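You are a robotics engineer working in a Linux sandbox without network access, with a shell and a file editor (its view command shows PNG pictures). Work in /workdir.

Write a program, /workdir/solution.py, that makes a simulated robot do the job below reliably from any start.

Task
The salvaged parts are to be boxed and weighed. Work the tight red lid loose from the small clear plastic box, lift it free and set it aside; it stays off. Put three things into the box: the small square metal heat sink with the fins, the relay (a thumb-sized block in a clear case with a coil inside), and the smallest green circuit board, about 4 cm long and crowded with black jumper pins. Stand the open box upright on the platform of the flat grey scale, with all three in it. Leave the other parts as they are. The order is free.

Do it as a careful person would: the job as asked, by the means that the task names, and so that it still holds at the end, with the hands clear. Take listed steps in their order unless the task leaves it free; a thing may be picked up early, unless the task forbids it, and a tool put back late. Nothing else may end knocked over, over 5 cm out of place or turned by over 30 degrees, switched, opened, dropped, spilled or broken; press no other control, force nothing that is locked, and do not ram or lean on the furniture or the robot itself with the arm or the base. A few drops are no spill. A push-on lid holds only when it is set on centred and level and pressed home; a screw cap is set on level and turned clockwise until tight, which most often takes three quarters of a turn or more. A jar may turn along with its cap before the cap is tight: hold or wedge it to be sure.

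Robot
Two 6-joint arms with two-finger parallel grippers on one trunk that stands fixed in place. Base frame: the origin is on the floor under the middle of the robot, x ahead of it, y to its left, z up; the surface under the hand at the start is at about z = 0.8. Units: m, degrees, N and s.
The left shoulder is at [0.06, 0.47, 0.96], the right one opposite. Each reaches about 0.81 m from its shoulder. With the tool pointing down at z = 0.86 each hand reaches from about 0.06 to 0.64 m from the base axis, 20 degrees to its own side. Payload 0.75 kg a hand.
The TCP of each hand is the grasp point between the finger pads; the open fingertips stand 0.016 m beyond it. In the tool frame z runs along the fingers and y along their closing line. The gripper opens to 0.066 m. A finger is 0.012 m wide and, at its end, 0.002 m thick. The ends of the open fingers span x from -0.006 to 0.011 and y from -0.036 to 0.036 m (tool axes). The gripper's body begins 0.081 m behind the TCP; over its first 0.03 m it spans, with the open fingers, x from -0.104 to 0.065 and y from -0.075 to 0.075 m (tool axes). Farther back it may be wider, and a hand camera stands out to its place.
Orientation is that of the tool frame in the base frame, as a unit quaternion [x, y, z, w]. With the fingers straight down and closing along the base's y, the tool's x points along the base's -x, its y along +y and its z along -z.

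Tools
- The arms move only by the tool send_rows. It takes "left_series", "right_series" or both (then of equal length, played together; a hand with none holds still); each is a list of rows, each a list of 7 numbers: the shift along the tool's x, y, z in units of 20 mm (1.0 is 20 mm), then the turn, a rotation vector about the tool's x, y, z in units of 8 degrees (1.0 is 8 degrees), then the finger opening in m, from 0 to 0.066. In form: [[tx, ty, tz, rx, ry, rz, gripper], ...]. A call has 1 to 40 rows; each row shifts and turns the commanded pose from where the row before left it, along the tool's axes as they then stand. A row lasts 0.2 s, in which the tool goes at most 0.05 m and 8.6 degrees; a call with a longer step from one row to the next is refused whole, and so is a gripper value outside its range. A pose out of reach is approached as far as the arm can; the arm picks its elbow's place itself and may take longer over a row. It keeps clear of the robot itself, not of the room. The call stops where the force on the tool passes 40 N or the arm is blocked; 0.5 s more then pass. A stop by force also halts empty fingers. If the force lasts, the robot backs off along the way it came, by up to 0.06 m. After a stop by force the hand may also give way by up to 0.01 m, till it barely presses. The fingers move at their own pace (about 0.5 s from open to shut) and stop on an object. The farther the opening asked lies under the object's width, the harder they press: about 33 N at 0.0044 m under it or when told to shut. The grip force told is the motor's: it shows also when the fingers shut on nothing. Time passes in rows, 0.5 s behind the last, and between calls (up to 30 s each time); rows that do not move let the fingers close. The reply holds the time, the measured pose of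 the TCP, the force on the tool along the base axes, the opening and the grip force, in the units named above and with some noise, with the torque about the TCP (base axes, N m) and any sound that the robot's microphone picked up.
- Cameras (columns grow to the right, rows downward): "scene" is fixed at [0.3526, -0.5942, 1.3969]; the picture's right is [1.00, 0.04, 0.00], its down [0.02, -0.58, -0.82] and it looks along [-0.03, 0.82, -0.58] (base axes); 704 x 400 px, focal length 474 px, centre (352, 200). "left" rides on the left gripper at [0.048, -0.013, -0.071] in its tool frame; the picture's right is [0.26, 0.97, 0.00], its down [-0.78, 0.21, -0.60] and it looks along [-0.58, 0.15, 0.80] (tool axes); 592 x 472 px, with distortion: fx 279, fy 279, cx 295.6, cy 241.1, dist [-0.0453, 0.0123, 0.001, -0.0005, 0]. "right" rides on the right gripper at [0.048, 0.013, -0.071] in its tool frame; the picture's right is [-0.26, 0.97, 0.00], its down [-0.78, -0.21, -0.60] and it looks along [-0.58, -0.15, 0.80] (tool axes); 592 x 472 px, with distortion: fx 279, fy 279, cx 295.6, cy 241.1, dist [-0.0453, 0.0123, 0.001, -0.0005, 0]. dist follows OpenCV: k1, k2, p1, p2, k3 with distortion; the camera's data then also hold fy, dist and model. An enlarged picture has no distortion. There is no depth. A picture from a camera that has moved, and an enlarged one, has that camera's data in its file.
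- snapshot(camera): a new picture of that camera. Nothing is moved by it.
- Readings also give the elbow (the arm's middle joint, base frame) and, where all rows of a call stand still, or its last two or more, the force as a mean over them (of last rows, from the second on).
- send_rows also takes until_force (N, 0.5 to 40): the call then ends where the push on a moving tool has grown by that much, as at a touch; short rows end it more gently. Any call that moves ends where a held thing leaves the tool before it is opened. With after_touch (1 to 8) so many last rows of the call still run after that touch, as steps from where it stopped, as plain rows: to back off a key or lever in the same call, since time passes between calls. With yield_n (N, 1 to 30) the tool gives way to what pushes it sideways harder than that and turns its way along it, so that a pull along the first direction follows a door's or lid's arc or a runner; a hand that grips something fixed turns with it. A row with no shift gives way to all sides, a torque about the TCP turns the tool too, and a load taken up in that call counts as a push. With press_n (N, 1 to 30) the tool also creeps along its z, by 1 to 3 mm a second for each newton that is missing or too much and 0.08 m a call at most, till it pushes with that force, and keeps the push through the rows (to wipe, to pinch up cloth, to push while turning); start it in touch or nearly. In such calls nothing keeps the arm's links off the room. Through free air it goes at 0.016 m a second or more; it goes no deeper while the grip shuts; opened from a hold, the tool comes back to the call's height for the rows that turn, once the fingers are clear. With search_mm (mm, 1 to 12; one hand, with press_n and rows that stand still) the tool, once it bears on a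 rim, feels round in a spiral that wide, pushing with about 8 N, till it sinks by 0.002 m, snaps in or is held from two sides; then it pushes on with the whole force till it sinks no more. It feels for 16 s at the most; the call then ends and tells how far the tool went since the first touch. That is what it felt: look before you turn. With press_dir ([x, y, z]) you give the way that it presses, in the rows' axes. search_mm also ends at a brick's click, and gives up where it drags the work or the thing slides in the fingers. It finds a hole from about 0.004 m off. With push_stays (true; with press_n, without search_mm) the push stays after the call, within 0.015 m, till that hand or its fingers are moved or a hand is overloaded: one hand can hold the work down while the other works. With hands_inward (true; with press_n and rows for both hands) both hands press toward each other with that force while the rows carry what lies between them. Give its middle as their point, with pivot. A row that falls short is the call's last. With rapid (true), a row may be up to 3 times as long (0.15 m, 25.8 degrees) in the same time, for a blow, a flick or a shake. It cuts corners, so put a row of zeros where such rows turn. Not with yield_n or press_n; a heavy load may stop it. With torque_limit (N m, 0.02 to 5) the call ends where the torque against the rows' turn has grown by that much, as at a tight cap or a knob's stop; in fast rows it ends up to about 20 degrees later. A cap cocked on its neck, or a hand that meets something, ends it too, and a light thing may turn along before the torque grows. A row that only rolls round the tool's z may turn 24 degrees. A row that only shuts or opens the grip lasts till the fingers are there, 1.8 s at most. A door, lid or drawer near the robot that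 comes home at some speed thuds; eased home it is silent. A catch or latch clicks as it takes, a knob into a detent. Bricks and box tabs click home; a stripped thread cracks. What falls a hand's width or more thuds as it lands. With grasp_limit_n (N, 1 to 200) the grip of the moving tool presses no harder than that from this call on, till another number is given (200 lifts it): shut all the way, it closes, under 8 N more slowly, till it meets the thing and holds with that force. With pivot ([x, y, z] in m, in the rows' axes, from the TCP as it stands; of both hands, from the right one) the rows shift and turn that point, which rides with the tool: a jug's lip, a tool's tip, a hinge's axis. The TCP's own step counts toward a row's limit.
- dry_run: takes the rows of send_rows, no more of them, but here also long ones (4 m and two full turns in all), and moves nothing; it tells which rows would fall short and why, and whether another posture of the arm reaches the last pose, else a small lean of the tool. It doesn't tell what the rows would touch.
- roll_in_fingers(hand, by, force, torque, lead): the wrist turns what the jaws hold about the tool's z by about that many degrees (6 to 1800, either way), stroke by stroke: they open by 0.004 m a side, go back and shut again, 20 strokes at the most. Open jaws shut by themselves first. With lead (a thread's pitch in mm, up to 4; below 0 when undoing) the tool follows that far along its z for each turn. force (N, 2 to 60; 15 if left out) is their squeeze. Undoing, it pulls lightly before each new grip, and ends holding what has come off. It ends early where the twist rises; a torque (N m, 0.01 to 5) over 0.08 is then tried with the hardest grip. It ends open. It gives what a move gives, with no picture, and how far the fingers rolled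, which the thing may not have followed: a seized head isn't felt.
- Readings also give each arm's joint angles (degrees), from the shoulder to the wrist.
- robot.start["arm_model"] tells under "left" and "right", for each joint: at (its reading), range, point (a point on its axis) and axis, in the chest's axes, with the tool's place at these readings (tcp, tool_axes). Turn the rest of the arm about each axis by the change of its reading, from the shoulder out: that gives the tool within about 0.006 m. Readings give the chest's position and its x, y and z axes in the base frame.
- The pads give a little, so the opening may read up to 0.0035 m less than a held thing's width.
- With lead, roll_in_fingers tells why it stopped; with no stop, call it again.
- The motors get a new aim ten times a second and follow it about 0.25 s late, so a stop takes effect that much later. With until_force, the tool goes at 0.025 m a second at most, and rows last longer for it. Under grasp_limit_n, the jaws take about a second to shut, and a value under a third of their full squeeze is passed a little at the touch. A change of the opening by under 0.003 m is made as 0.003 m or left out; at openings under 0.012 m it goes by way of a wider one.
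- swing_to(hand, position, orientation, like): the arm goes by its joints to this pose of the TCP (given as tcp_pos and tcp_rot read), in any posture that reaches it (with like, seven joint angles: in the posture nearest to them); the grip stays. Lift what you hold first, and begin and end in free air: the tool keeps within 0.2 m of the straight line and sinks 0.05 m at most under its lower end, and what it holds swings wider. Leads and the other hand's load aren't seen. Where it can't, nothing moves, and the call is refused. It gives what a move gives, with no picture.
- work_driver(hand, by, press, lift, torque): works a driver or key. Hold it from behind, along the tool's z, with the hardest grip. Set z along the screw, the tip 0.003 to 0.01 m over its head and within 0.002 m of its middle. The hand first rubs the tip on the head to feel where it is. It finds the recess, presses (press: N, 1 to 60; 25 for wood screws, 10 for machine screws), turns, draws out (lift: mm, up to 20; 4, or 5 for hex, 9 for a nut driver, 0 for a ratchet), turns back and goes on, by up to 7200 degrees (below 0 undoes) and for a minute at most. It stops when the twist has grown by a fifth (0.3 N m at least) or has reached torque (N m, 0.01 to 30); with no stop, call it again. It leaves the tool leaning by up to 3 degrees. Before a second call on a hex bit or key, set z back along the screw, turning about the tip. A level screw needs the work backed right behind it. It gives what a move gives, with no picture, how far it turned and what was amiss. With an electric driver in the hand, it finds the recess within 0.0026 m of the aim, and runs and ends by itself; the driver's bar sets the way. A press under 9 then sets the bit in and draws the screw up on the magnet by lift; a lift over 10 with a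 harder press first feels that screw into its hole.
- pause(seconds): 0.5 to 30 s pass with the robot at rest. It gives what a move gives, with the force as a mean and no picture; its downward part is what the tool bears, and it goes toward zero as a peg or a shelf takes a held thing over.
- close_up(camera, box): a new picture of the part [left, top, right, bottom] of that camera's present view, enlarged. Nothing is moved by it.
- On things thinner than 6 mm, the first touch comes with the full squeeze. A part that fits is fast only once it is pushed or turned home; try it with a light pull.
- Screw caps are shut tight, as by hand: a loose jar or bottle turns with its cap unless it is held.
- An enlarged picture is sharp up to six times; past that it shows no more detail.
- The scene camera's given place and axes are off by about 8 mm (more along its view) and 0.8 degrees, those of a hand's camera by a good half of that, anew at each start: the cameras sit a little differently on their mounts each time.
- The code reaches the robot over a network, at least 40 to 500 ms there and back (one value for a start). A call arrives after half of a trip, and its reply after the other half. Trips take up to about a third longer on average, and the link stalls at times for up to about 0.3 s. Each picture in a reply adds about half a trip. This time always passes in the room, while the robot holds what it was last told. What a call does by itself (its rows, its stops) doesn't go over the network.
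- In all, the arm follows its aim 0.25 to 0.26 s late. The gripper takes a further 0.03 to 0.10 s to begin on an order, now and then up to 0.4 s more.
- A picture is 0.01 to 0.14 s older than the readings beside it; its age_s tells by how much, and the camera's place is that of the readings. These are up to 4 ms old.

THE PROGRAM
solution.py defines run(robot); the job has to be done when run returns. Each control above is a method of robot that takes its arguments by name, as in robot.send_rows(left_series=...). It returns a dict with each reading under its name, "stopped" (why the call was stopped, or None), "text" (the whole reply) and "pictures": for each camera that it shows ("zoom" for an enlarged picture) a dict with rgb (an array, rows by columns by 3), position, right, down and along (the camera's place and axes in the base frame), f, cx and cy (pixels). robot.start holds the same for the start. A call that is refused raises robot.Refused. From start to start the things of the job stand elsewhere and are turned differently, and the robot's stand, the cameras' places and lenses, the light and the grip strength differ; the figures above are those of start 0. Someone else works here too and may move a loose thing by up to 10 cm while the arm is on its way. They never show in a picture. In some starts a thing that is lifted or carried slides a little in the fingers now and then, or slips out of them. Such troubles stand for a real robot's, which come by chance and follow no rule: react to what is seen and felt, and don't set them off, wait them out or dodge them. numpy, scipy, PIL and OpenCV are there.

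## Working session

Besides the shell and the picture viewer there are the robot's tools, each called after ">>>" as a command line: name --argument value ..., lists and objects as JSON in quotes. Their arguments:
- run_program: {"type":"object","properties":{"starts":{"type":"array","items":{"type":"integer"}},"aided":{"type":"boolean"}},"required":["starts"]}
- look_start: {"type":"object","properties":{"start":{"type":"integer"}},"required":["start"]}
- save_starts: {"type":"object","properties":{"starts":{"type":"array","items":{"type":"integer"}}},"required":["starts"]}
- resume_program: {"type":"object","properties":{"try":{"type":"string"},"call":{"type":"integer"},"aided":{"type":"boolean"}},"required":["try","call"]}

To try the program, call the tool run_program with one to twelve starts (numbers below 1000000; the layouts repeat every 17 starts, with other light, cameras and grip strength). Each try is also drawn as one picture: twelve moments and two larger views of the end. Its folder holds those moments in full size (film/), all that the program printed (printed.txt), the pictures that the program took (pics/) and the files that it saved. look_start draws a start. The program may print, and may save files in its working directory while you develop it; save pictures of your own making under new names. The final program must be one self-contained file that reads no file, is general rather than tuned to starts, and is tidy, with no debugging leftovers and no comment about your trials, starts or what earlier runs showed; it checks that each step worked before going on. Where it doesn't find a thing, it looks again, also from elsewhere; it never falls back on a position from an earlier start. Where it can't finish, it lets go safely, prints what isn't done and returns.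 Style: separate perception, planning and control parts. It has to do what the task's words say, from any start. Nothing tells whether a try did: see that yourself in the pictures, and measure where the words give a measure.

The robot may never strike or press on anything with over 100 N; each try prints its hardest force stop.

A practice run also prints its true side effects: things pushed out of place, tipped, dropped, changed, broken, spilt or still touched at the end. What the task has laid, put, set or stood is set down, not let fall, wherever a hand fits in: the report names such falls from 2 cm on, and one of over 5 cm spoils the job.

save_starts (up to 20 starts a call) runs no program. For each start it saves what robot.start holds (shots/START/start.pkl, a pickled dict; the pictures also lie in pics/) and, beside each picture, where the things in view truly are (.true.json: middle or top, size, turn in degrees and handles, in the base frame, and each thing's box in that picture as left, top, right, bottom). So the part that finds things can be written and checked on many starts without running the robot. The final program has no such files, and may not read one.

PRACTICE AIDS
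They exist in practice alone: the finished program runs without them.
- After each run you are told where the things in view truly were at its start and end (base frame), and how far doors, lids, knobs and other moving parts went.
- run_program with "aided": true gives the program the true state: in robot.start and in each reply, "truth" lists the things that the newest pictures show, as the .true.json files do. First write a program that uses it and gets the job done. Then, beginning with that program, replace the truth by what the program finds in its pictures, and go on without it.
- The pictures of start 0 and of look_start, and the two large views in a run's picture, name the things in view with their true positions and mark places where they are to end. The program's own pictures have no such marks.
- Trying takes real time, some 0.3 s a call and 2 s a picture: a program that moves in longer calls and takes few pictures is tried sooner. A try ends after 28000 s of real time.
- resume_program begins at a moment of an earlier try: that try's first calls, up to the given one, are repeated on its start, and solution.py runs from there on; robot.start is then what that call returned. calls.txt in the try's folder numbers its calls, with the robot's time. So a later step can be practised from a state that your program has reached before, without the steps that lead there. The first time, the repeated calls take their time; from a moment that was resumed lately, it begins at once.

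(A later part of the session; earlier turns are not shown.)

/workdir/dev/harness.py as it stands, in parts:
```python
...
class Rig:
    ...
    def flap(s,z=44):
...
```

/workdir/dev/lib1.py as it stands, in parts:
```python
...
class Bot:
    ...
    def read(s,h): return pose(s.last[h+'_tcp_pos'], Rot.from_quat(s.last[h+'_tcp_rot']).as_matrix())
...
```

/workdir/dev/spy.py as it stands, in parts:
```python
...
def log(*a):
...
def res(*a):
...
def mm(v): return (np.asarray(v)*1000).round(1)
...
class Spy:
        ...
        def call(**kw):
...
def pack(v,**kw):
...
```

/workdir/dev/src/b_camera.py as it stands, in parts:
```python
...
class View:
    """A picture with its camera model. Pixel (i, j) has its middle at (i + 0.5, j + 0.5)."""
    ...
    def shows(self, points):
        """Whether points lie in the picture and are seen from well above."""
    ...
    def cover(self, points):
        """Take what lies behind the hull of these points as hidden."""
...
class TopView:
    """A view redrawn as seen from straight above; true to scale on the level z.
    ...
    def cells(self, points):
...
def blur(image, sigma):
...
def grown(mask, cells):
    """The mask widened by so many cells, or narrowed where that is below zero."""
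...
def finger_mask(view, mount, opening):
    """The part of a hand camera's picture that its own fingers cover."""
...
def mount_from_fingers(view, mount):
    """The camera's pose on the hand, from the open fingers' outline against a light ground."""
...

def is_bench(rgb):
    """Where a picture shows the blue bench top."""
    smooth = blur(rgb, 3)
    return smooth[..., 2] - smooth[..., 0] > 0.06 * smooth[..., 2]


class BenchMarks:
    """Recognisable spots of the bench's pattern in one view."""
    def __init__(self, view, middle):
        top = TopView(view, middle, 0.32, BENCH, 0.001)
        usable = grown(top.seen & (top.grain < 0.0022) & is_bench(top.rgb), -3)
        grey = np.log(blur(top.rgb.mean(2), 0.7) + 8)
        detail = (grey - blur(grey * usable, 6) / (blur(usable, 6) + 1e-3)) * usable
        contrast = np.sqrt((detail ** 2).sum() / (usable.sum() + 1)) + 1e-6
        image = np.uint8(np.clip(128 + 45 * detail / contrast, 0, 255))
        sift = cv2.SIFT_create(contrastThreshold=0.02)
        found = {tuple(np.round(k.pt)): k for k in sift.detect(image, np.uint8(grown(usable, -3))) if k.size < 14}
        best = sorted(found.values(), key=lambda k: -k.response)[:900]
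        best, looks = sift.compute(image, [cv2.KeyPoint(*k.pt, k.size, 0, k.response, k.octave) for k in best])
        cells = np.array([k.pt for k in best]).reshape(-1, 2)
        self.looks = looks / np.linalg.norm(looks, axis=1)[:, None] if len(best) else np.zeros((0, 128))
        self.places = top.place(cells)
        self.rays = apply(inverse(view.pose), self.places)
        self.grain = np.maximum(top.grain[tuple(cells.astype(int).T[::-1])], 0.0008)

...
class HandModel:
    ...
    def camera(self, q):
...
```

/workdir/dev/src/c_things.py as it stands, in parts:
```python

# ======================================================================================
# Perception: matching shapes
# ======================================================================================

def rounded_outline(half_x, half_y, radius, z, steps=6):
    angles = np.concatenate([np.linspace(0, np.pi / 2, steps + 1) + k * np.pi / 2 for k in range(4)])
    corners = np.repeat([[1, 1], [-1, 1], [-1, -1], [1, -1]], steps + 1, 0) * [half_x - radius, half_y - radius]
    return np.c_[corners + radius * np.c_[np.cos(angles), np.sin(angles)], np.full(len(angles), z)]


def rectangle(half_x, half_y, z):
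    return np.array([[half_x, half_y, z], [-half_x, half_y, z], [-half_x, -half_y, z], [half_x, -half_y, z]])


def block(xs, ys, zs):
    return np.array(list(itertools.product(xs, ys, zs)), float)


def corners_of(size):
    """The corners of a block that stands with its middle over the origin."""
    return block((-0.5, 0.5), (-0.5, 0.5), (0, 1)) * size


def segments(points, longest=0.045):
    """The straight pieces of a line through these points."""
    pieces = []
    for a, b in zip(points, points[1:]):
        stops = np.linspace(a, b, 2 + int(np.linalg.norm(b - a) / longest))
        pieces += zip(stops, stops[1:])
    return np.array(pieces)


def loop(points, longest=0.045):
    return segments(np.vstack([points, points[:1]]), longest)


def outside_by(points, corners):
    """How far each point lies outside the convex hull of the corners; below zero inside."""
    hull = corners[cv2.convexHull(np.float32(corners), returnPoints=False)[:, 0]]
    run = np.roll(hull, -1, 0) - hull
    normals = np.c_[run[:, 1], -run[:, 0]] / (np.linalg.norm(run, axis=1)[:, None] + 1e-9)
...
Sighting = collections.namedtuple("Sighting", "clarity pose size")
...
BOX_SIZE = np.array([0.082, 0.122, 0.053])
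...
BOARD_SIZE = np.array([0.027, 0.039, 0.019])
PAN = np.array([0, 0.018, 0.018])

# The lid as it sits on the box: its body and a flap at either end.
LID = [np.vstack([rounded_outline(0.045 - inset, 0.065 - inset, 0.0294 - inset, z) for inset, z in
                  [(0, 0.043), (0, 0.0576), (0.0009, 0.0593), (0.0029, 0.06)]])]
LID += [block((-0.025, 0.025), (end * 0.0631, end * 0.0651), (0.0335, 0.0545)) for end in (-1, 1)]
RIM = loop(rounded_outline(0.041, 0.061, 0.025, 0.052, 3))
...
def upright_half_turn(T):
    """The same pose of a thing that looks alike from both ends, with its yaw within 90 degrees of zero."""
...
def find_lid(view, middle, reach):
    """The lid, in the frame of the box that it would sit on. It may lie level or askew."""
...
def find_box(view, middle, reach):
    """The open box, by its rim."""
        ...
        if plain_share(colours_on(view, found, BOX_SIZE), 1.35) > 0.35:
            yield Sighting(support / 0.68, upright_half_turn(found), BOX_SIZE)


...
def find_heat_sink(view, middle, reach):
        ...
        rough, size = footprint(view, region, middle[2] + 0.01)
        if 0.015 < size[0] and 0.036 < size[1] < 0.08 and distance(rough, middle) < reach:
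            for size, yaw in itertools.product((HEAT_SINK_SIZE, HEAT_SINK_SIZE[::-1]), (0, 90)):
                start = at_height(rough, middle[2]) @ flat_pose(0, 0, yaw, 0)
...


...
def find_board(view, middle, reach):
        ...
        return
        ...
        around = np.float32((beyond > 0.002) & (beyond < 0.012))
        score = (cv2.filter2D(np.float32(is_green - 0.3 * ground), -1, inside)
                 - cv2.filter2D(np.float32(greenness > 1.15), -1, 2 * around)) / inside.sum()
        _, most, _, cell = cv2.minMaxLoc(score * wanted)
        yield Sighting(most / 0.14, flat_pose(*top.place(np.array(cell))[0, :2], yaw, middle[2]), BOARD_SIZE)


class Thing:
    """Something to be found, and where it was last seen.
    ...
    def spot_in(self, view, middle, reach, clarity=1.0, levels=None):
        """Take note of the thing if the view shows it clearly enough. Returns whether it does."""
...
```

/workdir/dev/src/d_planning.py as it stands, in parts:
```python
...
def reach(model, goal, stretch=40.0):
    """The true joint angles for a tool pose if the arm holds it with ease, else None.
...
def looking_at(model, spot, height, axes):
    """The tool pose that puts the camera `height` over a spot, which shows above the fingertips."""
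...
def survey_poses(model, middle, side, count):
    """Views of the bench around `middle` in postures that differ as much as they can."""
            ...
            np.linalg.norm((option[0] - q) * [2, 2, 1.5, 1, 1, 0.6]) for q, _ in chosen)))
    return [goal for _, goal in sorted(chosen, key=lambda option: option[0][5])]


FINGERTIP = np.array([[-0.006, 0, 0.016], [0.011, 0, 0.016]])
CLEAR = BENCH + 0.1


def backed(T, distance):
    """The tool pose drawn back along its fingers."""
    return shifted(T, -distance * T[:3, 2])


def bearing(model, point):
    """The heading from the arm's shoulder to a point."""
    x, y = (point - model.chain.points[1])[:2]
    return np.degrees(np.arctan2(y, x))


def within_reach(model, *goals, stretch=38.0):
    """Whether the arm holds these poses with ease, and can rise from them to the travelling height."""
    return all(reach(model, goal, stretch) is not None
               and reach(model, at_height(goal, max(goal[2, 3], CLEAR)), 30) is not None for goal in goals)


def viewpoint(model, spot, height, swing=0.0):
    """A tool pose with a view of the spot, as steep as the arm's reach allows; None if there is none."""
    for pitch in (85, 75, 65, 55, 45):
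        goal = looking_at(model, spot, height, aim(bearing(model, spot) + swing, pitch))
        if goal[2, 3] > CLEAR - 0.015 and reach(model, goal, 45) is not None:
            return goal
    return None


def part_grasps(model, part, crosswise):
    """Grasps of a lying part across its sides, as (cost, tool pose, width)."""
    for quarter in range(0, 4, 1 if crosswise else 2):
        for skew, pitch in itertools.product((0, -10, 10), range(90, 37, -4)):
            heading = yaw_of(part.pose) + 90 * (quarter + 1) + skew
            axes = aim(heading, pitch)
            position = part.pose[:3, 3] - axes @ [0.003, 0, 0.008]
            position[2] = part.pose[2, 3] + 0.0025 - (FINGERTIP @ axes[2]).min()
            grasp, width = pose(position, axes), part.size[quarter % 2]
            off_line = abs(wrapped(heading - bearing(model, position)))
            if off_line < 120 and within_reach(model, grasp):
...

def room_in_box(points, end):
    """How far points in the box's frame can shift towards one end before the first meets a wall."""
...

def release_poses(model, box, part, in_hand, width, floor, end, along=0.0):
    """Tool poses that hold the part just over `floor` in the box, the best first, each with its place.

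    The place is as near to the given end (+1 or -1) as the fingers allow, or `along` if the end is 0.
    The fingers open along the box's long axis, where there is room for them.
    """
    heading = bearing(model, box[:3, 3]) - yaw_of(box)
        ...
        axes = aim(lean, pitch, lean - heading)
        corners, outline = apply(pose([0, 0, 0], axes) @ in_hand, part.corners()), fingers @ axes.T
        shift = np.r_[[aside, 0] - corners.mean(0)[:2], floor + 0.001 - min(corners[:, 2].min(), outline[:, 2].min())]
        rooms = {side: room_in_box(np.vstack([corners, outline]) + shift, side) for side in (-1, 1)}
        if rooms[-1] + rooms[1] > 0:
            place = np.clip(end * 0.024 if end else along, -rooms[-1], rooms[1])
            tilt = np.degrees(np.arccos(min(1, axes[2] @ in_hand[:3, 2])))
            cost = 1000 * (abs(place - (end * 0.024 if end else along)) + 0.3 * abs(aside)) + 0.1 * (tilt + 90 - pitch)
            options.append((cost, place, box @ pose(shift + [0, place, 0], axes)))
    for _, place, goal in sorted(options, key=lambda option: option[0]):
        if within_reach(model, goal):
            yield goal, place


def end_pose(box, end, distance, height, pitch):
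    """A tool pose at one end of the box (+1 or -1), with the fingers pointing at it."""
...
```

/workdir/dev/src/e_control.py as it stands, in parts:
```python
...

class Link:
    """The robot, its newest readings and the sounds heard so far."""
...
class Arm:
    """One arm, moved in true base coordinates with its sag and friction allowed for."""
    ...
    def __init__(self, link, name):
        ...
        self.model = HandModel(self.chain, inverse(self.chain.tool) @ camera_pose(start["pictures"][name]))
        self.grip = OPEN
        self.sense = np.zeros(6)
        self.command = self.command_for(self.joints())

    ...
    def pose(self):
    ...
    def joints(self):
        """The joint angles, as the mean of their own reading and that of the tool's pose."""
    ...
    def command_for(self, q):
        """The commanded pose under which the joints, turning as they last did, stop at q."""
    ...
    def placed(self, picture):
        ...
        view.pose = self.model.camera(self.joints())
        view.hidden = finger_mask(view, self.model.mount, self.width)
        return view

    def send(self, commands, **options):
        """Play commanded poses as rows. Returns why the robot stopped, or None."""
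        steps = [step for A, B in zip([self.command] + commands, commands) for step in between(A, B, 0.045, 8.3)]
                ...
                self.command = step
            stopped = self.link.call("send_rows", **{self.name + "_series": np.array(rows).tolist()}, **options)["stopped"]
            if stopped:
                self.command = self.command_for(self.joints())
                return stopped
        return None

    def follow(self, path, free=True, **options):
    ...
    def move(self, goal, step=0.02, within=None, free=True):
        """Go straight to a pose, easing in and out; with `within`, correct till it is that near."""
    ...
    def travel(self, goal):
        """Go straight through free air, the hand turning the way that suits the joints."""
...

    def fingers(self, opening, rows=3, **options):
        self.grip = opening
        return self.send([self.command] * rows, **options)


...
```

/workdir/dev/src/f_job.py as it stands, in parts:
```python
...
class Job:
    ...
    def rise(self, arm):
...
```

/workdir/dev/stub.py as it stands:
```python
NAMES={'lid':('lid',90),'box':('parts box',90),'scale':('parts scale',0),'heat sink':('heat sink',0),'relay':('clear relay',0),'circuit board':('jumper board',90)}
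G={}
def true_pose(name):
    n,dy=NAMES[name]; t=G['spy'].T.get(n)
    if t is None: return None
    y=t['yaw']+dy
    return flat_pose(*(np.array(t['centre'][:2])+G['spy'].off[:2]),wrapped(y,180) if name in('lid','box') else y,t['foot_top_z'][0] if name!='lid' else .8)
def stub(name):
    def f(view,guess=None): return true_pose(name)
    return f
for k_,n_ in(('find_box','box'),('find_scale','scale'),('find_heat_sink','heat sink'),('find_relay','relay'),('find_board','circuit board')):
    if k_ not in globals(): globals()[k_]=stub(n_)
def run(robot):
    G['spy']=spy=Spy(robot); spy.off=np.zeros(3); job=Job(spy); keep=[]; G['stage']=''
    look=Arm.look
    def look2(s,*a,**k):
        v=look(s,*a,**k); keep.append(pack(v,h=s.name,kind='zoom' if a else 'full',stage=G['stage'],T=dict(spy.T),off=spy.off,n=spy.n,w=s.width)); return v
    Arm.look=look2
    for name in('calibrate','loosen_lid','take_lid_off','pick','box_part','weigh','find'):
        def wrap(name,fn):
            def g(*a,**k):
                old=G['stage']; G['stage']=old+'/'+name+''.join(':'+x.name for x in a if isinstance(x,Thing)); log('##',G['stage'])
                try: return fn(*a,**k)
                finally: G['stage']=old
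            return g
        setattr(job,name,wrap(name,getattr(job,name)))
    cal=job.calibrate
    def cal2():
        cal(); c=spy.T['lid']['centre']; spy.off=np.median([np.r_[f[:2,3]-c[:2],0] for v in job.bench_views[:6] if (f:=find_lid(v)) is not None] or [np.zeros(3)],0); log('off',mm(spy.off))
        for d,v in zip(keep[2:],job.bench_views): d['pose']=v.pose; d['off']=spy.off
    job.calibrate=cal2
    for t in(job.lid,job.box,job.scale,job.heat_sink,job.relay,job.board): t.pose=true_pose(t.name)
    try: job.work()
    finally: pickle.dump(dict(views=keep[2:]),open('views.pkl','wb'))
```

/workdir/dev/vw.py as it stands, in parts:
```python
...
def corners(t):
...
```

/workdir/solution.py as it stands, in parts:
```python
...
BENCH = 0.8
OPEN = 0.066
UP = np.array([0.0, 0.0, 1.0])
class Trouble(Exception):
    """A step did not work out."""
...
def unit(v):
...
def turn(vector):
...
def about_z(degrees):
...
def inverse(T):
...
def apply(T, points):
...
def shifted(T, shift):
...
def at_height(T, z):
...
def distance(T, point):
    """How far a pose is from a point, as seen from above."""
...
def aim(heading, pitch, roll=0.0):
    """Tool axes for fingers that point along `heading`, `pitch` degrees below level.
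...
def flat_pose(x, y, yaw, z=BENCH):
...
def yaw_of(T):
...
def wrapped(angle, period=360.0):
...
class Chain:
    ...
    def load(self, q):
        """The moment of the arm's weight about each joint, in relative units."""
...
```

View /tmp/a.png

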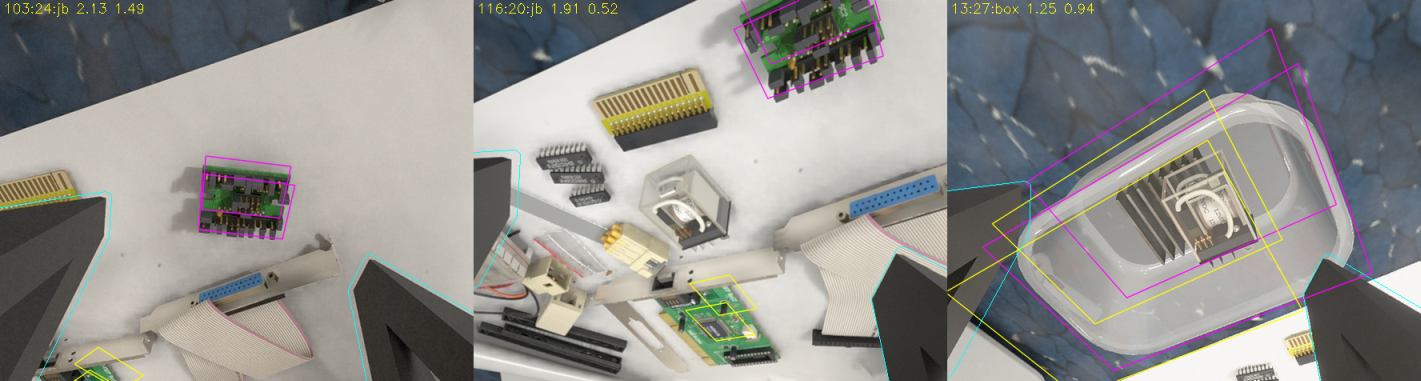

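```bash
cd /workdir && python3 - <<'E'
p='dev/src/c_things.py'; s=open(p).read()
s=s.replace('''        score = (cv2.filter2D(np.float32(is_green - 0.3 * ground), -1, inside)
                 - cv2.filter2D(np.float32(greenness > 1.15), -1, 2 * around)) / inside.sum()
''','''        score = (cv2.filter2D(np.float32(is_green - 0.3 * ground - 0.3 * ~top.seen), -1, inside)
                 - cv2.filter2D(np.float32(2 * (greenness > 1.15) + 0.15 * ~top.seen), -1, around)) / inside.sum()
''')
s=s.replace("Sighting(support / 0.68, upright_half_turn(found), BOX_SIZE)","Sighting(support / 0.72, upright_half_turn(found), BOX_SIZE)")
open(p,'w').write(s)

p='dev/src/d_planning.py'; s=open(p).read()
a=s.index('FINGERTIP = ')
room=s[s.index('def room_in_box'):s.index('def end_pose')]
s=s[:a]+'''FINGERTIP = np.array([[-0.006, 0, 0.016], [0.011, 0, 0.016]])
CLEAR = BENCH + 0.1


def bearing(model, point):
    """The heading from the arm's shoulder to a point."""
    x, y = (point - model.chain.points[1])[:2]
    return np.degrees(np.arctan2(y, x))


def within_reach(model, *goals, stretch=38.0):
    """Whether the arm holds these poses with ease, and can rise from them to the travelling height."""
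    return all(reach(model, goal, stretch) is not None
               and reach(model, at_height(goal, max(goal[2, 3], CLEAR)), 30) is not None for goal in goals)


def viewpoint(model, spot, height, swing=0.0):
    """A tool pose with a view of the spot, as steep as the arm's reach allows; None if there is none."""
    for pitch in (85, 75, 65, 55):
        goal = looking_at(model, spot, height, aim(bearing(model, spot) + swing, pitch))
        if goal[2, 3] > CLEAR - 0.005 and reach(model, goal, 45) is not None:
            return goal
    return None


def search_spots(centre, radius):
    """Where to look for something near `centre`, the nearest first, as (spot, swing of the view)."""
    grid = [centre + [0.13 * i, 0.13 * j + 0.065 * (i % 2), 0] for i in range(-3, 4) for j in range(-5, 6)]
    grid = [spot for spot in grid if np.linalg.norm(spot - centre) < radius and 0.25 < spot[0] < 0.7]
    grid.sort(key=lambda spot: np.linalg.norm(spot - centre))
    return [(centre, 0), (centre, 40)] + [(spot, 0) for spot in grid[1:]]


def part_grasps(model, part, crosswise):
    """Grasps of a part across its sides, as (cost, tool pose, width); `crosswise` is the cost of taking its ends."""
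    depth = max(0.0025, part.size[2] - 0.02)
    for quarter, skew in itertools.product(range(4), (0, -10, 10, -20, 20)):
        heading = yaw_of(part.pose) + 90 * (quarter + 1) + skew
        off_line = abs(wrapped(heading - bearing(model, part.middle())))
        for pitch in range(90, 37, -4) if off_line < 120 else ():
            axes = aim(heading, pitch)
            position = part.pose[:3, 3] - axes @ [0.003, 0, 0.008]
            position[2] = part.pose[2, 3] + depth - (FINGERTIP @ axes[2]).min()
            grasp, width = pose(position, axes), part.size[quarter % 2]
            if within_reach(model, grasp):
                ends = crosswise * (width > 0.03)
                yield 90 - pitch + 2.5 * abs(skew) + 0.15 * off_line + ends, grasp, width
                break


'''+room+'''def end_pose(box, end, away, height, pitch):
    """A tool pose at one end of the box (+1 or -1), with the fingers pointing at it."""
    return box @ pose([0, end * away, height], aim(-90 * end, pitch))


def flap_grasps(lid):
    """Grasps of the lid by the side edges of a flap, each with the pose to start from."""
    for pitch, end in itertools.product((42, 50, 36), (1, -1)):
        start, grasp = end_pose(lid, end, 0.095, 0.056, pitch), end_pose(lid, end, 0.071, 0.05, pitch)
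        lift = UP * max(0, BENCH + 0.002 - apply(grasp, FINGERTIP)[:, 2].min())
        yield shifted(start, lift), shifted(grasp, lift)


def wall_grasps(box):
    """Pinches of a long wall of the open box, leaning as the wall does, the steepest first."""
    for wall, pitch, end in itertools.product((-1, 1), (78, 70, 62, 55, 48, 43), (-1, 1)):
        yield box @ pose([wall * 0.0385, 0, 0.046], turn([0, np.radians(11 * wall), 0]) @ aim(-90 * end, pitch))


def set_down_poses(model, held, grasp, spot):
    """Tool poses that stand a held thing level on a spot, turned as little as the reach allows."""
    for swing in sorted(range(-75, 76, 15), key=abs):
        goal = pose(spot, about_z(yaw_of(held) + swing)) @ inverse(held) @ grasp
        if within_reach(model, goal, stretch=42):
            yield goal


class FreeBench:
    """How far each place on the bench is from anything that is not bare bench top.

    The last of the views has the final word on what it shows.
    """

    CELL = 0.004
    HAND = np.array([[0, -0.04, 0.01], [0, 0.04, 0.01], [0, -0.045, -0.025], [0, 0.045, -0.025], [0.048, 0, -0.07]])

    def __init__(self, views, middle):
        bare = False
        for view in views:
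            self.top = top = TopView(view, middle, 0.6, BENCH, self.CELL)
            seen = top.seen & (top.grain < 0.005)
            blue = seen & is_bench(top.rgb, 1)
            bare = np.where(seen & (view is views[-1]) & (top.grain < 0.002), blue, bare | blue)
        bare = grown(grown(bare, 1), -1)
        self.room = cv2.distanceTransform(np.pad(np.uint8(bare[1:-1, 1:-1]), 1), cv2.DIST_L2, 5) * self.CELL

    def at(self, points):
        """The least room at any of these points."""
        column, row = np.clip(self.top.cells(points).round().astype(int), 0, len(self.room) - 1).T
        return self.room[row, column].min()

    def spots(self, room):
        """Places on a coarse grid with at least this much room around them."""
        return self.top.place(np.argwhere(self.room[::4, ::4] >= room)[:, ::-1] * 4)


def lid_rest(model, bench, lid, grasp, box):
    """A tool pose that lays the held lid on free bench, not far off and with room for the hand; or None."""
    spots = [spot for spot in bench.spots(0.08) if distance(box, spot) > 0.17]
    for spot in sorted(spots, key=lambda spot: distance(lid, spot) - 4 * min(bench.at(spot), 0.11)):
        for goal in set_down_poses(model, lid, grasp, spot - UP * FLAP_FOOT):
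            goal = shifted(goal, UP * max(0, BENCH + 0.001 - apply(goal, FINGERTIP)[:, 2].min()))
            if bench.at(apply(goal, bench.HAND)) > 0.025:
                return goal
    return None


'''
s=s.replace("    return [goal for _, goal in sorted(chosen, key=lambda option: option[0][5])]\n\n\nFINGERTIP","    return [goal for _, goal in sorted(chosen, key=lambda option: option[0][5])]\n\n\nFINGERTIP")
s=s.replace('''def release_poses(model, box, part, in_hand, width, floor, end, along=0.0):
    """Tool poses that hold the part just over `floor` in the box, the best first, each with its place.

    The place is as near to the given end (+1 or -1) as the fingers allow, or `along` if the end is 0.
    The fingers open along the box's long axis, where there is room for them.
    """''','''def release_pose(model, box, size, in_hand, width, place):
    """The tool pose that holds a part as near over `place` (box frame) as the fingers allow; or None.

    The fingers open along the box's long axis, where there is room for them.
    """''')
s=s.replace("part.corners())","corners_of(size))").replace("floor + 0.001 - min","place[2] + 0.001 - min")
s=s.replace('''            place = np.clip(end * 0.024 if end else along, -rooms[-1], rooms[1])
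''','''            along = np.clip(place[1], -rooms[-1], rooms[1])
''').replace('''            cost = 1000 * (abs(place - (end * 0.024 if end else along)) + 0.3 * abs(aside)) + 0.1 * (tilt + 90 - pitch)
            options.append((cost, place, box @ pose(shift + [0, place, 0], axes)))
    for _, place, goal in sorted(options, key=lambda option: option[0]):
        if within_reach(model, goal):
            yield goal, place
''','''            cost = 1000 * abs(along - place[1]) + 300 * abs(aside) + 0.13 * tilt + 0.1 * (90 - pitch)
            options.append((cost, box @ pose(shift + [0, along, 0], axes)))
    return next((goal for _, goal in sorted(options, key=lambda option: option[0]) if within_reach(model, goal)), None)
''')
open(p,'w').write(s)

p='dev/src/b_camera.py'; s=open(p).read()
s=s.replace('''def is_bench(rgb):
    """Where a picture shows the blue bench top."""
    smooth = blur(rgb, 3)''','''def is_bench(rgb, sigma):
    """Where a picture shows the blue bench top."""
    smooth = blur(rgb, sigma)''').replace("is_bench(top.rgb), -3)","is_bench(top.rgb, 3), -3)")
open(p,'w').write(s)
p='dev/src/c_things.py'; s=open(p).read()
s=s.replace("PAN = np.array([0, 0.018, 0.018])\n","PAN = np.array([0, 0.018, 0.018])\nFLAP_FOOT = 0.0335\n").replace("(end * 0.0631, end * 0.0651), (0.0335, 0.0545))","(end * 0.0631, end * 0.0651), (FLAP_FOOT, 0.0545))")
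s=s.replace("distance(rough, middle) < reach:\n            for size, yaw","distance(rough, middle) < reach:\n            for size, yaw")
open(p,'w').write(s)

p='dev/src/e_control.py'; s=open(p).read()
s=s.replace('''        self.grip = OPEN
        self.sense = np.zeros(6)''','''        self.grip = OPEN
        self.load = None
        self.sense = np.zeros(6)''')
s=s.replace('''class Link:''','''Load = collections.namedtuple("Load", "thing in_hand width taken_at")


class Link:''')
s=s.replace('''        view.hidden = finger_mask(view, self.model.mount, self.width)
        return view
''','''        view.hidden = finger_mask(view, self.model.mount, self.width)
        if self.load and self.load.thing.size[1] < OPEN:
            view.cover(apply(self.pose @ self.load.in_hand, corners_of(self.load.thing.size)))
        return view
''')
s=s.replace('''            stopped = self.link.call("send_rows", **{self.name + "_series": np.array(rows).tolist()}, **options)["stopped"]
            if stopped:
                self.command = self.command_for(self.joints())
                return stopped
        return None
''','''            series = {self.name + "_series": np.array(rows).tolist()}
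            stopped = self.link.call("send_rows", **series, **options)["stopped"]
            if stopped:
                self.command = self.command_for(self.joints())
            self.check_load()
            if stopped:
                return stopped
        return None

    def check_load(self):
        """Make sure that what the hand holds is still there; else note where it fell."""
        if self.load and self.width < 0.35 * self.load.width:
            thing, fell = self.load.thing, self.pose @ self.load.in_hand
            thing.pose, self.load = flat_pose(*fell[:2, 3], yaw_of(fell), thing.levels[0]), None
            raise Trouble(f"the {thing.name} slipped out of the fingers")
''')
s=s.replace('''    def fingers(self, opening, rows=3, **options):
        self.grip = opening
        return self.send([self.command] * rows, **options)
''','''    def rise(self):
        if self.pose[2, 3] < CLEAR - 0.008:
            self.move(at_height(self.pose, CLEAR), step=0.015)

    def fingers(self, opening):
        self.grip, self.load = min(opening, OPEN), None
        self.send([self.command] * 4)

    def take(self, thing, least, most):
        """Shut the fingers on a thing that should be between `least` and `most` wide there."""
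        opening = self.grip
        self.fingers(0.0)
        if not least < self.width < most:
            self.fingers(opening)
            raise Trouble(f"the fingers missed the {thing.name}")
        self.load = Load(thing, inverse(self.pose) @ thing.pose, self.width, self.pose)

    def release(self, opening):
        """Open the fingers and note where the held thing now is."""
        thing, stands = self.load.thing, self.pose @ self.load.in_hand
        thing.pose = flat_pose(*stands[:2, 3], yaw_of(stands), stands[2, 3])
        self.fingers(opening)
''')
open(p,'w').write(s)

open('dev/src/f_job.py','w').write('''# ======================================================================================
# The job
# ======================================================================================

class Job:
    """The steps of the job. Each starts from what it sees, and raises Trouble if it did not work."""

    def __init__(self, robot):
        self.link = Link(robot)
        self.mishaps = (Trouble, robot.Refused)
        self.arms = self.left, self.right = Arm(self.link, "left"), Arm(self.link, "right")
        self.busy = self.left
        self.lid = Thing("lid", find_lid, [BENCH, BENCH - FLAP_FOOT], 0.2, None)
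        self.box = Thing("box", find_box, [BENCH, BENCH + 0.009, BENCH + 0.018], 0.2, 0.21)
        self.scale = Thing("scale", find_scale, [BENCH], 0.27, None)
        self.relay = Thing("relay", find_relay, [BENCH + 0.002], 0.18, 0.19)
        self.board = Thing("circuit board", find_board, [BENCH + 0.002], 0.18, 0.19)
        self.heat_sink = Thing("heat sink", find_heat_sink, [BENCH], 0.18, 0.19)
        # Two parts lie at the ends of the box's floor, and the heat sink across them.
        self.places = {self.relay: [0, -0.024, 0.003], self.board: [0, 0.024, 0.003], self.heat_sink: [0, 0, 0.023]}
        self.boxed = set()
        self.bench_views = []
        self.bench = None
        self.wedgings = itertools.cycle(WEDGINGS)

    # ---- getting about -----------------------------------------------------------------

    def park(self, arm):
        goal = pose([0.33, arm.side * 0.42, 1.08], aim(0, 90))
        if np.linalg.norm(arm.pose[:3, 3] - goal[:3, 3]) > 0.03:
            arm.rise()
            arm.grip = OPEN
            arm.travel(goal)

    def bring(self, arm, goal, alone=True):
        """Take a hand to a pose by way of the travelling height, the other arm making room."""
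        if alone:
            self.park(self.right if arm is self.left else self.left)
            self.busy = arm
        arm.rise()
        arm.travel(at_height(goal, max(goal[2, 3], CLEAR)))
        if goal[2, 3] < CLEAR and arm.move(goal, step=0.015):
            raise Trouble(f"the {arm.name} hand met something on its way down")

    def clear_hands(self):
        """Put back what is still held, and lift both hands clear."""
        for arm in self.arms:
            if arm.load:
                self.bring(arm, at_height(arm.load.taken_at, CLEAR), alone=False)
                arm.move(arm.load.taken_at, step=0.008, free=False)
                arm.release(arm.width + 0.012)
            arm.rise()
            arm.fingers(OPEN)

    # ---- looking -----------------------------------------------------------------------

    def look_round(self):
        """See roughly where the box is, with the fixed camera or else with the hands' cameras."""
        ahead = np.array([0.42, 0.0, BENCH])
        scene = View(self.link.call("snapshot", camera="scene")["pictures"]["scene"])
        if not self.lid.spot_in(scene, ahead, 0.6, 0.8, [BENCH]):
            self.find(self.lid, ahead, 0.4, 0.8)

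    def calibrate(self):
        """Learn where the cameras sit on the hands and how far the joint readings are off."""
        for arm in self.arms:
            arm.travel(pose([0.45, arm.side * 0.37, 1.39], aim(-arm.side * 14, 0)))
            mount = mount_from_fingers(arm.look(), arm.model.mount)
            if mount is not None:
                arm.model.mount = mount
        for arm in self.arms:
            self.park(arm)
        self.look_round()
        middle = np.r_[self.lid.pose[:2, 3], BENCH]
        shots, self.bench_views = [], []
        for index, arm in enumerate(self.arms):
            for goal in survey_poses(arm.model, middle, arm.side, 8):
                self.bring(arm, goal)
                self.bench_views.append(arm.look())
                shots.append((index, arm.joints(), BenchMarks(self.bench_views[-1], middle + [0, arm.side * 0.05, 0])))
        if min(calibrate([arm.model for arm in self.arms], shots)) < 5:
            raise Trouble("the views of the bench do not agree")
        for view, (index, q, _) in zip(self.bench_views, shots):
            view.pose = self.arms[index].model.camera(q)

    def view_of(self, spot, height, span=None, swing=0.0):
        """A view of a spot on the bench from whichever hand suits; None if neither can see it."""
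        spot = np.r_[spot[:2], BENCH]
        for arm in sorted(self.arms, key=lambda arm: -arm.side * (spot[1] + 0.05) - 0.15 * (arm is self.busy)):
            goal = viewpoint(arm.model, spot, height, -arm.side * swing)
            if goal is not None:
                arm.grip = OPEN
                self.bring(arm, goal)
                return arm.look(spot + UP * 0.02, span) if span else arm.look()
        return None

    def find(self, thing, near=None, radius=0.15, clarity=1.0):
        """Look for a thing where it was last seen, or `near` there, and then all round."""
        centre = thing.pose[:3, 3] if near is None else near
        for spot, swing in search_spots(centre, radius):
            view = self.view_of(spot, thing.height, thing.span, swing)
            if view is None:
                continue
            if thing in self.places:
                for other in self.places:
                    if other is not thing and other.pose is None:
                        other.spot_in(view, spot, 0.12)
            if thing.spot_in(view, spot, 0.12 if thing.span else 0.25, clarity):
                if distance(thing.pose, spot) > 0.04:
                    view = self.view_of(thing.pose[:3, 3], thing.height, thing.span)
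                    if view is not None and not thing.spot_in(view, thing.pose[:3, 3], 0.03, 0.85 * clarity):
                        continue
                return
        raise Trouble(f"the {thing.name} is not to be seen")

    def confirm(self, arm, thing, span=None, tolerance=0.006):
        """Check from close by that a thing lies as expected. Returns by how much it seems shifted."""
        expected = thing.pose
        view = arm.look(thing.middle(), span) if span else arm.look()
        if not thing.spot_in(view, expected[:3, 3], 0.04, 0.7, [expected[2, 3]]):
            raise Trouble(f"the {thing.name} is no longer where it was")
        seen, thing.pose = thing.pose, expected
        turned = wrapped(yaw_of(seen) - yaw_of(expected), 90 if thing is self.heat_sink else 180)
        if distance(seen, expected[:3, 3]) > tolerance or abs(turned) > 12:
            thing.pose = seen
            raise Trouble(f"the {thing.name} has been moved")
        return np.r_[seen[:2, 3] - expected[:2, 3], 0]

    # ---- the lid -----------------------------------------------------------------------

    def lid_is_loose(self):
        sounds = " ".join(self.link.sounds)
        return sounds.rfind("pop") > sounds.rfind("snap")

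    def loosen_lid(self):
        """Wedge the box between both hands: one holds the tub while the other ramps up under a flap."""
        box = self.lid.pose
        end, height = next(self.wedgings)
        holder, wedge = self.arms[::end]
        holder.grip = OPEN
        self.bring(holder, end_pose(box, end, 0.085, 0.022, 45))
        wedge.grip = 0.036
        self.bring(wedge, end_pose(box, -end, 0.092, 0.06, 48), alone=False)
        self.confirm(wedge, self.lid, tolerance=0.009)
        wedge.move(end_pose(box, -end, 0.09, height, 48), step=0.015)
        holder.move(end_pose(box, end, 0.053, 0.022, 45), step=0.01, within=0.002)
        wedge.move(end_pose(box, -end, 0.06, height, 48), step=0.01, free=False)
        for away in np.arange(0.048, 0.022, -0.005):
            if self.lid_is_loose() or holder.move(end_pose(box, end, away, 0.022, 45), free=False):
                break
        wedge.move(end_pose(box, -end, 0.095, 0.024, 48), step=0.01)
        holder.move(end_pose(box, end, 0.085, 0.024, 45), step=0.01)
        for arm in self.arms:
            arm.rise()
        if not self.lid_is_loose():
            raise Trouble("the lid did not come loose")

    def lid_lies_aside(self):
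        lies_flat = self.lid.pose[2, 3] < BENCH - 0.025 and self.lid.pose[2, 2] > 0.99
        return lies_flat and self.bench is not None and self.bench.at(self.lid.pose[:3, 3]) > 0.06

    def set_lid_aside(self):
        options = ((arm, start, grasp, lid_rest(arm.model, self.bench, self.lid.pose, grasp, self.box.pose))
                   for start, grasp in flap_grasps(self.lid.pose) for arm in self.arms
                   if within_reach(arm.model, start, grasp))
        arm, start, grasp, rest = first((option for option in options if option[3] is not None),
                                        "the lid cannot be taken to a free place")
        arm.grip = OPEN
        self.bring(arm, start)
        self.confirm(arm, self.lid, tolerance=0.009)
        arm.move(grasp, step=0.01, within=0.002)
        try:
            arm.take(self.lid, 0.043, 0.056)
        except Trouble:
            arm.move(start, step=0.01)
            raise
        if not self.lid_is_loose():
            arm.release(OPEN)
            arm.move(start, step=0.01)
            raise Trouble("the lid has snapped shut again")
        height = max(grasp[2, 3], BENCH + 0.05) + 0.03
        arm.move(at_height(grasp, height), step=0.008)
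        arm.move(at_height(rest, height))
        arm.move(rest, step=0.01, free=False)
        arm.release(OPEN)
        arm.move(shifted(arm.pose, UP * 0.012 - 0.02 * unit(rest[:3, 2] * [1, 1, 0])))

    def open_box(self):
        if self.bench is None or not self.lid_is_loose():
            beside = self.lid.pose[:3, 3] + [-0.03, 0.22, 0]
            self.bench = FreeBench(self.bench_views + [self.view_of(beside, 0.27)], beside)
        self.find(self.lid)
        if not self.lid_is_loose():
            self.loosen_lid()
            self.find(self.lid)
        if self.box.pose is None:
            self.box.pose = at_height(self.lid.pose, BENCH)
        if not self.lid_lies_aside():
            self.set_lid_aside()
            self.find(self.lid)
            if not self.lid_lies_aside():
                raise Trouble("the lid does not lie clear on the bench")
        self.find(self.box)

    # ---- the parts ---------------------------------------------------------------------

    def pick(self, part):
        """Take hold of a part and lift it. Returns the arm that holds it."""
        options = [(cost + 10 * (arm is self.right), arm, grasp, width) for arm in self.arms
                   for cost, grasp, width in part_grasps(arm.model, part, 80 if part is self.relay else 18)]
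        _, arm, grasp, width = first(sorted(options, key=lambda option: option[0]), f"the {part.name} is out of reach")
        arm.grip = OPEN
        self.bring(arm, shifted(grasp, UP * (min(part.size[2], 0.021) + 0.008)))
        shift = self.confirm(arm, part, 0.12)
        grasp, part.pose = shifted(grasp, shift), shifted(part.pose, shift)
        arm.fingers(width + 0.017)
        arm.move(grasp, step=0.008, within=0.0025, free=False)
        arm.take(part, width - 0.006, width + 0.009)
        arm.rise()
        return arm

    def lower_into_box(self, arm, part):
        in_hand = arm.load.in_hand.copy()
        in_hand[1, 3] = 0
        goal = release_pose(arm.model, self.box.pose, part.size, in_hand, arm.width + 0.001, self.places[part])
        if goal is None:
            raise Trouble(f"the box is out of reach with the {part.name}")
        self.bring(arm, at_height(goal, self.box.pose[2, 3] + 0.088))
        arm.move(shifted(goal, self.confirm(arm, self.box, tolerance=0.008) / 2), step=0.008, free=False)
        arm.release(arm.width + 0.007)
        arm.rise()

    def is_over_box(self, part):
        x, y, _ = apply(inverse(self.box.pose), part.middle())
        return abs(x) < BOX_SIZE[0] / 2 and abs(y) < BOX_SIZE[1] / 2

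    def shows_in_box(self, part):
        """Look into the box for a part, and round it. A part let go over it that is not outside is in it."""
        self.find(self.box)
        view = self.busy.look(self.box.middle(), self.box.span)
        floor = self.box.pose[:3, 3] + UP * 0.003
        was_over = self.is_over_box(part)
        if part.spot_in(view, floor, 0.035, 0.8, [floor[2], floor[2] + 0.02]):
            return self.is_over_box(part)
        return self.is_over_box(part) if part.spot_in(view, floor, 0.12) else was_over

    def box_part(self, part):
        if part.pose is None:
            self.find(part, self.box.pose[:3, 3] + [0.1, 0.08, 0], 0.5)
        elif distance(part.pose, self.box.middle()) < 0.09 and self.shows_in_box(part):
            return
        else:
            self.find(part)
        self.lower_into_box(self.pick(part), part)
        if not self.shows_in_box(part):
            raise Trouble(f"the {part.name} is not in the box")

    # ---- the scale ---------------------------------------------------------------------

    def box_is_on_pan(self):
        x, y, z = apply(inverse(self.scale.pose), self.box.pose[:3, 3]) - PAN
        return abs(x) < 0.02 and abs(y) < 0.025 and abs(z) < 0.005

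    def weigh(self):
        if self.scale.pose is None:
            seen = any(self.scale.spot_in(view, self.box.middle(), 0.4) for view in self.bench_views[::-1])
            self.find(self.scale, None if seen else self.box.middle(), 0.5)
        self.find(self.box)
        if self.box_is_on_pan():
            return
        pan = apply(self.scale.pose, PAN)
        options = ((arm, grasp, goal) for grasp in wall_grasps(self.box.pose) for arm in self.arms
                   if within_reach(arm.model, grasp) for goal in set_down_poses(arm.model, self.box.pose, grasp, pan))
        arm, grasp, goal = first(options, "no arm can carry the box to the scale")
        arm.grip = OPEN
        self.bring(arm, shifted(grasp, UP * 0.033))
        self.confirm(arm, self.box)
        arm.fingers(0.02)
        arm.move(grasp, step=0.008, within=0.0025)
        arm.take(self.box, 0.002, 0.012)
        height = goal[2, 3] + 0.02
        arm.move(at_height(grasp, height), step=0.008)
        arm.move(at_height(goal, height), step=0.015)
        arm.move(shifted(goal, UP * -0.002), step=0.005, free=False)
        arm.release(0.02)
        arm.move(shifted(goal, UP * 0.04), step=0.01)
        self.find(self.box, clarity=0.85)
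        if not self.box_is_on_pan():
            raise Trouble("the box does not stand on the pan")

    # ---- the whole ---------------------------------------------------------------------

    def persist(self, tries, step, *arguments):
        """Try a step until it works. Returns whether it did."""
        for _ in range(tries):
            try:
                step(*arguments)
                return True
            except self.mishaps as mishap:
                print(f"Setback: {mishap}.")
            try:
                self.clear_hands()
            except self.mishaps as mishap:
                print(f"Setback: {mishap}.")
        return False

    def work(self):
        """Do the job. Returns what is left undone."""
        if not (self.persist(2, self.calibrate) and self.persist(7, self.open_box)):
            return ["the box is not open, filled or weighed"]
        undone = [f"the {part.name} is not in the box" for part in self.places if not self.persist(6, self.box_part, part)]
        if not self.persist(5, self.weigh):
            undone.append("the box is not on the scale")
        return undone


WEDGINGS = [(1, 0.021), (1, 0.024), (-1, 0.021)]


def first(options, otherwise):
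    for option in options:
        return option
    raise Trouble(otherwise)


def run(robot):
    job = Job(robot)
    undone = job.work()
    for arm in job.arms:
        job.persist(2, job.park, arm)
    print("Not done: " + "; ".join(undone) + "." if undone else "Done.")
''')

open('dev/stub.py','w').write('''NAMES={'lid':('lid',90),'box':('parts box',90),'scale':('parts scale',0),'heat sink':('heat sink',0),'relay':('clear relay',0),'circuit board':('jumper board',90)}
G={}
_run=run; _jinit=Job.__init__; _print=print
def print(*a,**k):
    if 'file' not in k: res('!!',G['spy'].n,*a) if 'spy' in G else _print(*a,**k)
    else: _print(*a,**k)
def _job_init(job,spy):
    _jinit(job,spy); G['job']=job
    for name in('calibrate','loosen_lid','set_lid_aside','pick','box_part','lower_into_box','shows_in_box','weigh','find','confirm','clear_hands'):
        def wrap(name,fn):
            def g(*a,**k):
                old=G['stage']; G['stage']=old+'/'+name+''.join(':'+x.name for x in a if isinstance(x,Thing))
                if name not in('find','confirm'): log('##',G['stage'])
                try: return fn(*a,**k)
                finally: G['stage']=old
            return g
        setattr(job,name,wrap(name,getattr(job,name)))
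    cal=job.calibrate
    def cal2():
        cal()
        if 'lid' in spy.T:
            c=spy.T['lid']['centre']; spy.off=np.median([np.r_[f.pose[:2,3]-c[:2],0] for v in job.bench_views[:4] for f in find_lid(v,np.r_[c[:2],.8],.05) if f.clarity>1] or [np.zeros(3)],0); log('off',mm(spy.off))
        for d,v in zip(G['keep'][-len(job.bench_views):],job.bench_views): d['pose']=v.pose; d['off']=spy.off
    job.calibrate=cal2
def run(robot):
    G['spy']=spy=Spy(robot); spy.off=np.zeros(3); G['keep']=keep=[]; G['stage']=''; Job.__init__=_job_init
    look=Arm.look
    def look2(s,*a,**k):
        v=look(s,*a,**k); keep.append(pack(v,h=s.name,kind='zoom' if a else 'full',stage=G['stage'],T=dict(spy.T),off=spy.off,n=spy.n,w=s.width)); return v
    Arm.look=look2
    spot=Thing.spot_in
    def spot2(s,view,middle,reach,clarity=1.0,levels=None):
        f=s.finder; S=[]
        def f2(*a):
            for x in f(*a): S.append(x); yield x
        s.finder=f2
        try: r=spot(s,view,middle,reach,clarity,levels)
        finally: s.finder=f
        b=max(S,key=lambda x:x.clarity,default=None); t=spy.T.get(NAMES[s.name][0])
        log('   v%d'%(len(keep)-3),s.name,'SEEN' if r else 'not','' if b is None else '%.2f/%.2f %s y%.0f t%.0f h%.0f'%(b.clarity,clarity,mm(b.pose[:3,3]),yaw_of(b.pose),np.degrees(np.arccos(min(1,b.pose[2,2]))),b.size[2]*1000),'' if b is None or t is None else 'd%s'%mm(b.pose[:2,3]-t['centre'][:2]-spy.off[:2]))
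        return r
    Thing.spot_in=spot2
    try: _run(spy)
    finally: pickle.dump(dict(views=keep[2:]),open('views.pkl','wb'))
''')
E
dev/mk.sh dev/spy.py dev/stub.py; python3 -m pyflakes solution.py 2>&1 | head; grep -n "distance" solution.py | grep -v "distance(" | head
```

```text
python3.13: No module named pyflakes
227:        distance = np.linalg.norm(points - view.pose[:3, 3], axis=1)
228:        self.grain = (distance ** 2 / (view.pose[2, 3] - z) / view.focal).reshape(size, size)
272:def distance_to_line(points, line):
288:        edges[side] = edge[(np.linalg.norm(edge - line[5], axis=1) < 110) & (distance_to_line(edge, line) < 40)]
292:        return np.concatenate([distance_to_line(edges[side], view.project(finger_outline(OPEN, side), camera))
936:        self.room = cv2.distanceTransform(np.pad(np.uint8(bare[1:-1, 1:-1]), 1), cv2.DIST_L2, 5) * self.CELL
```

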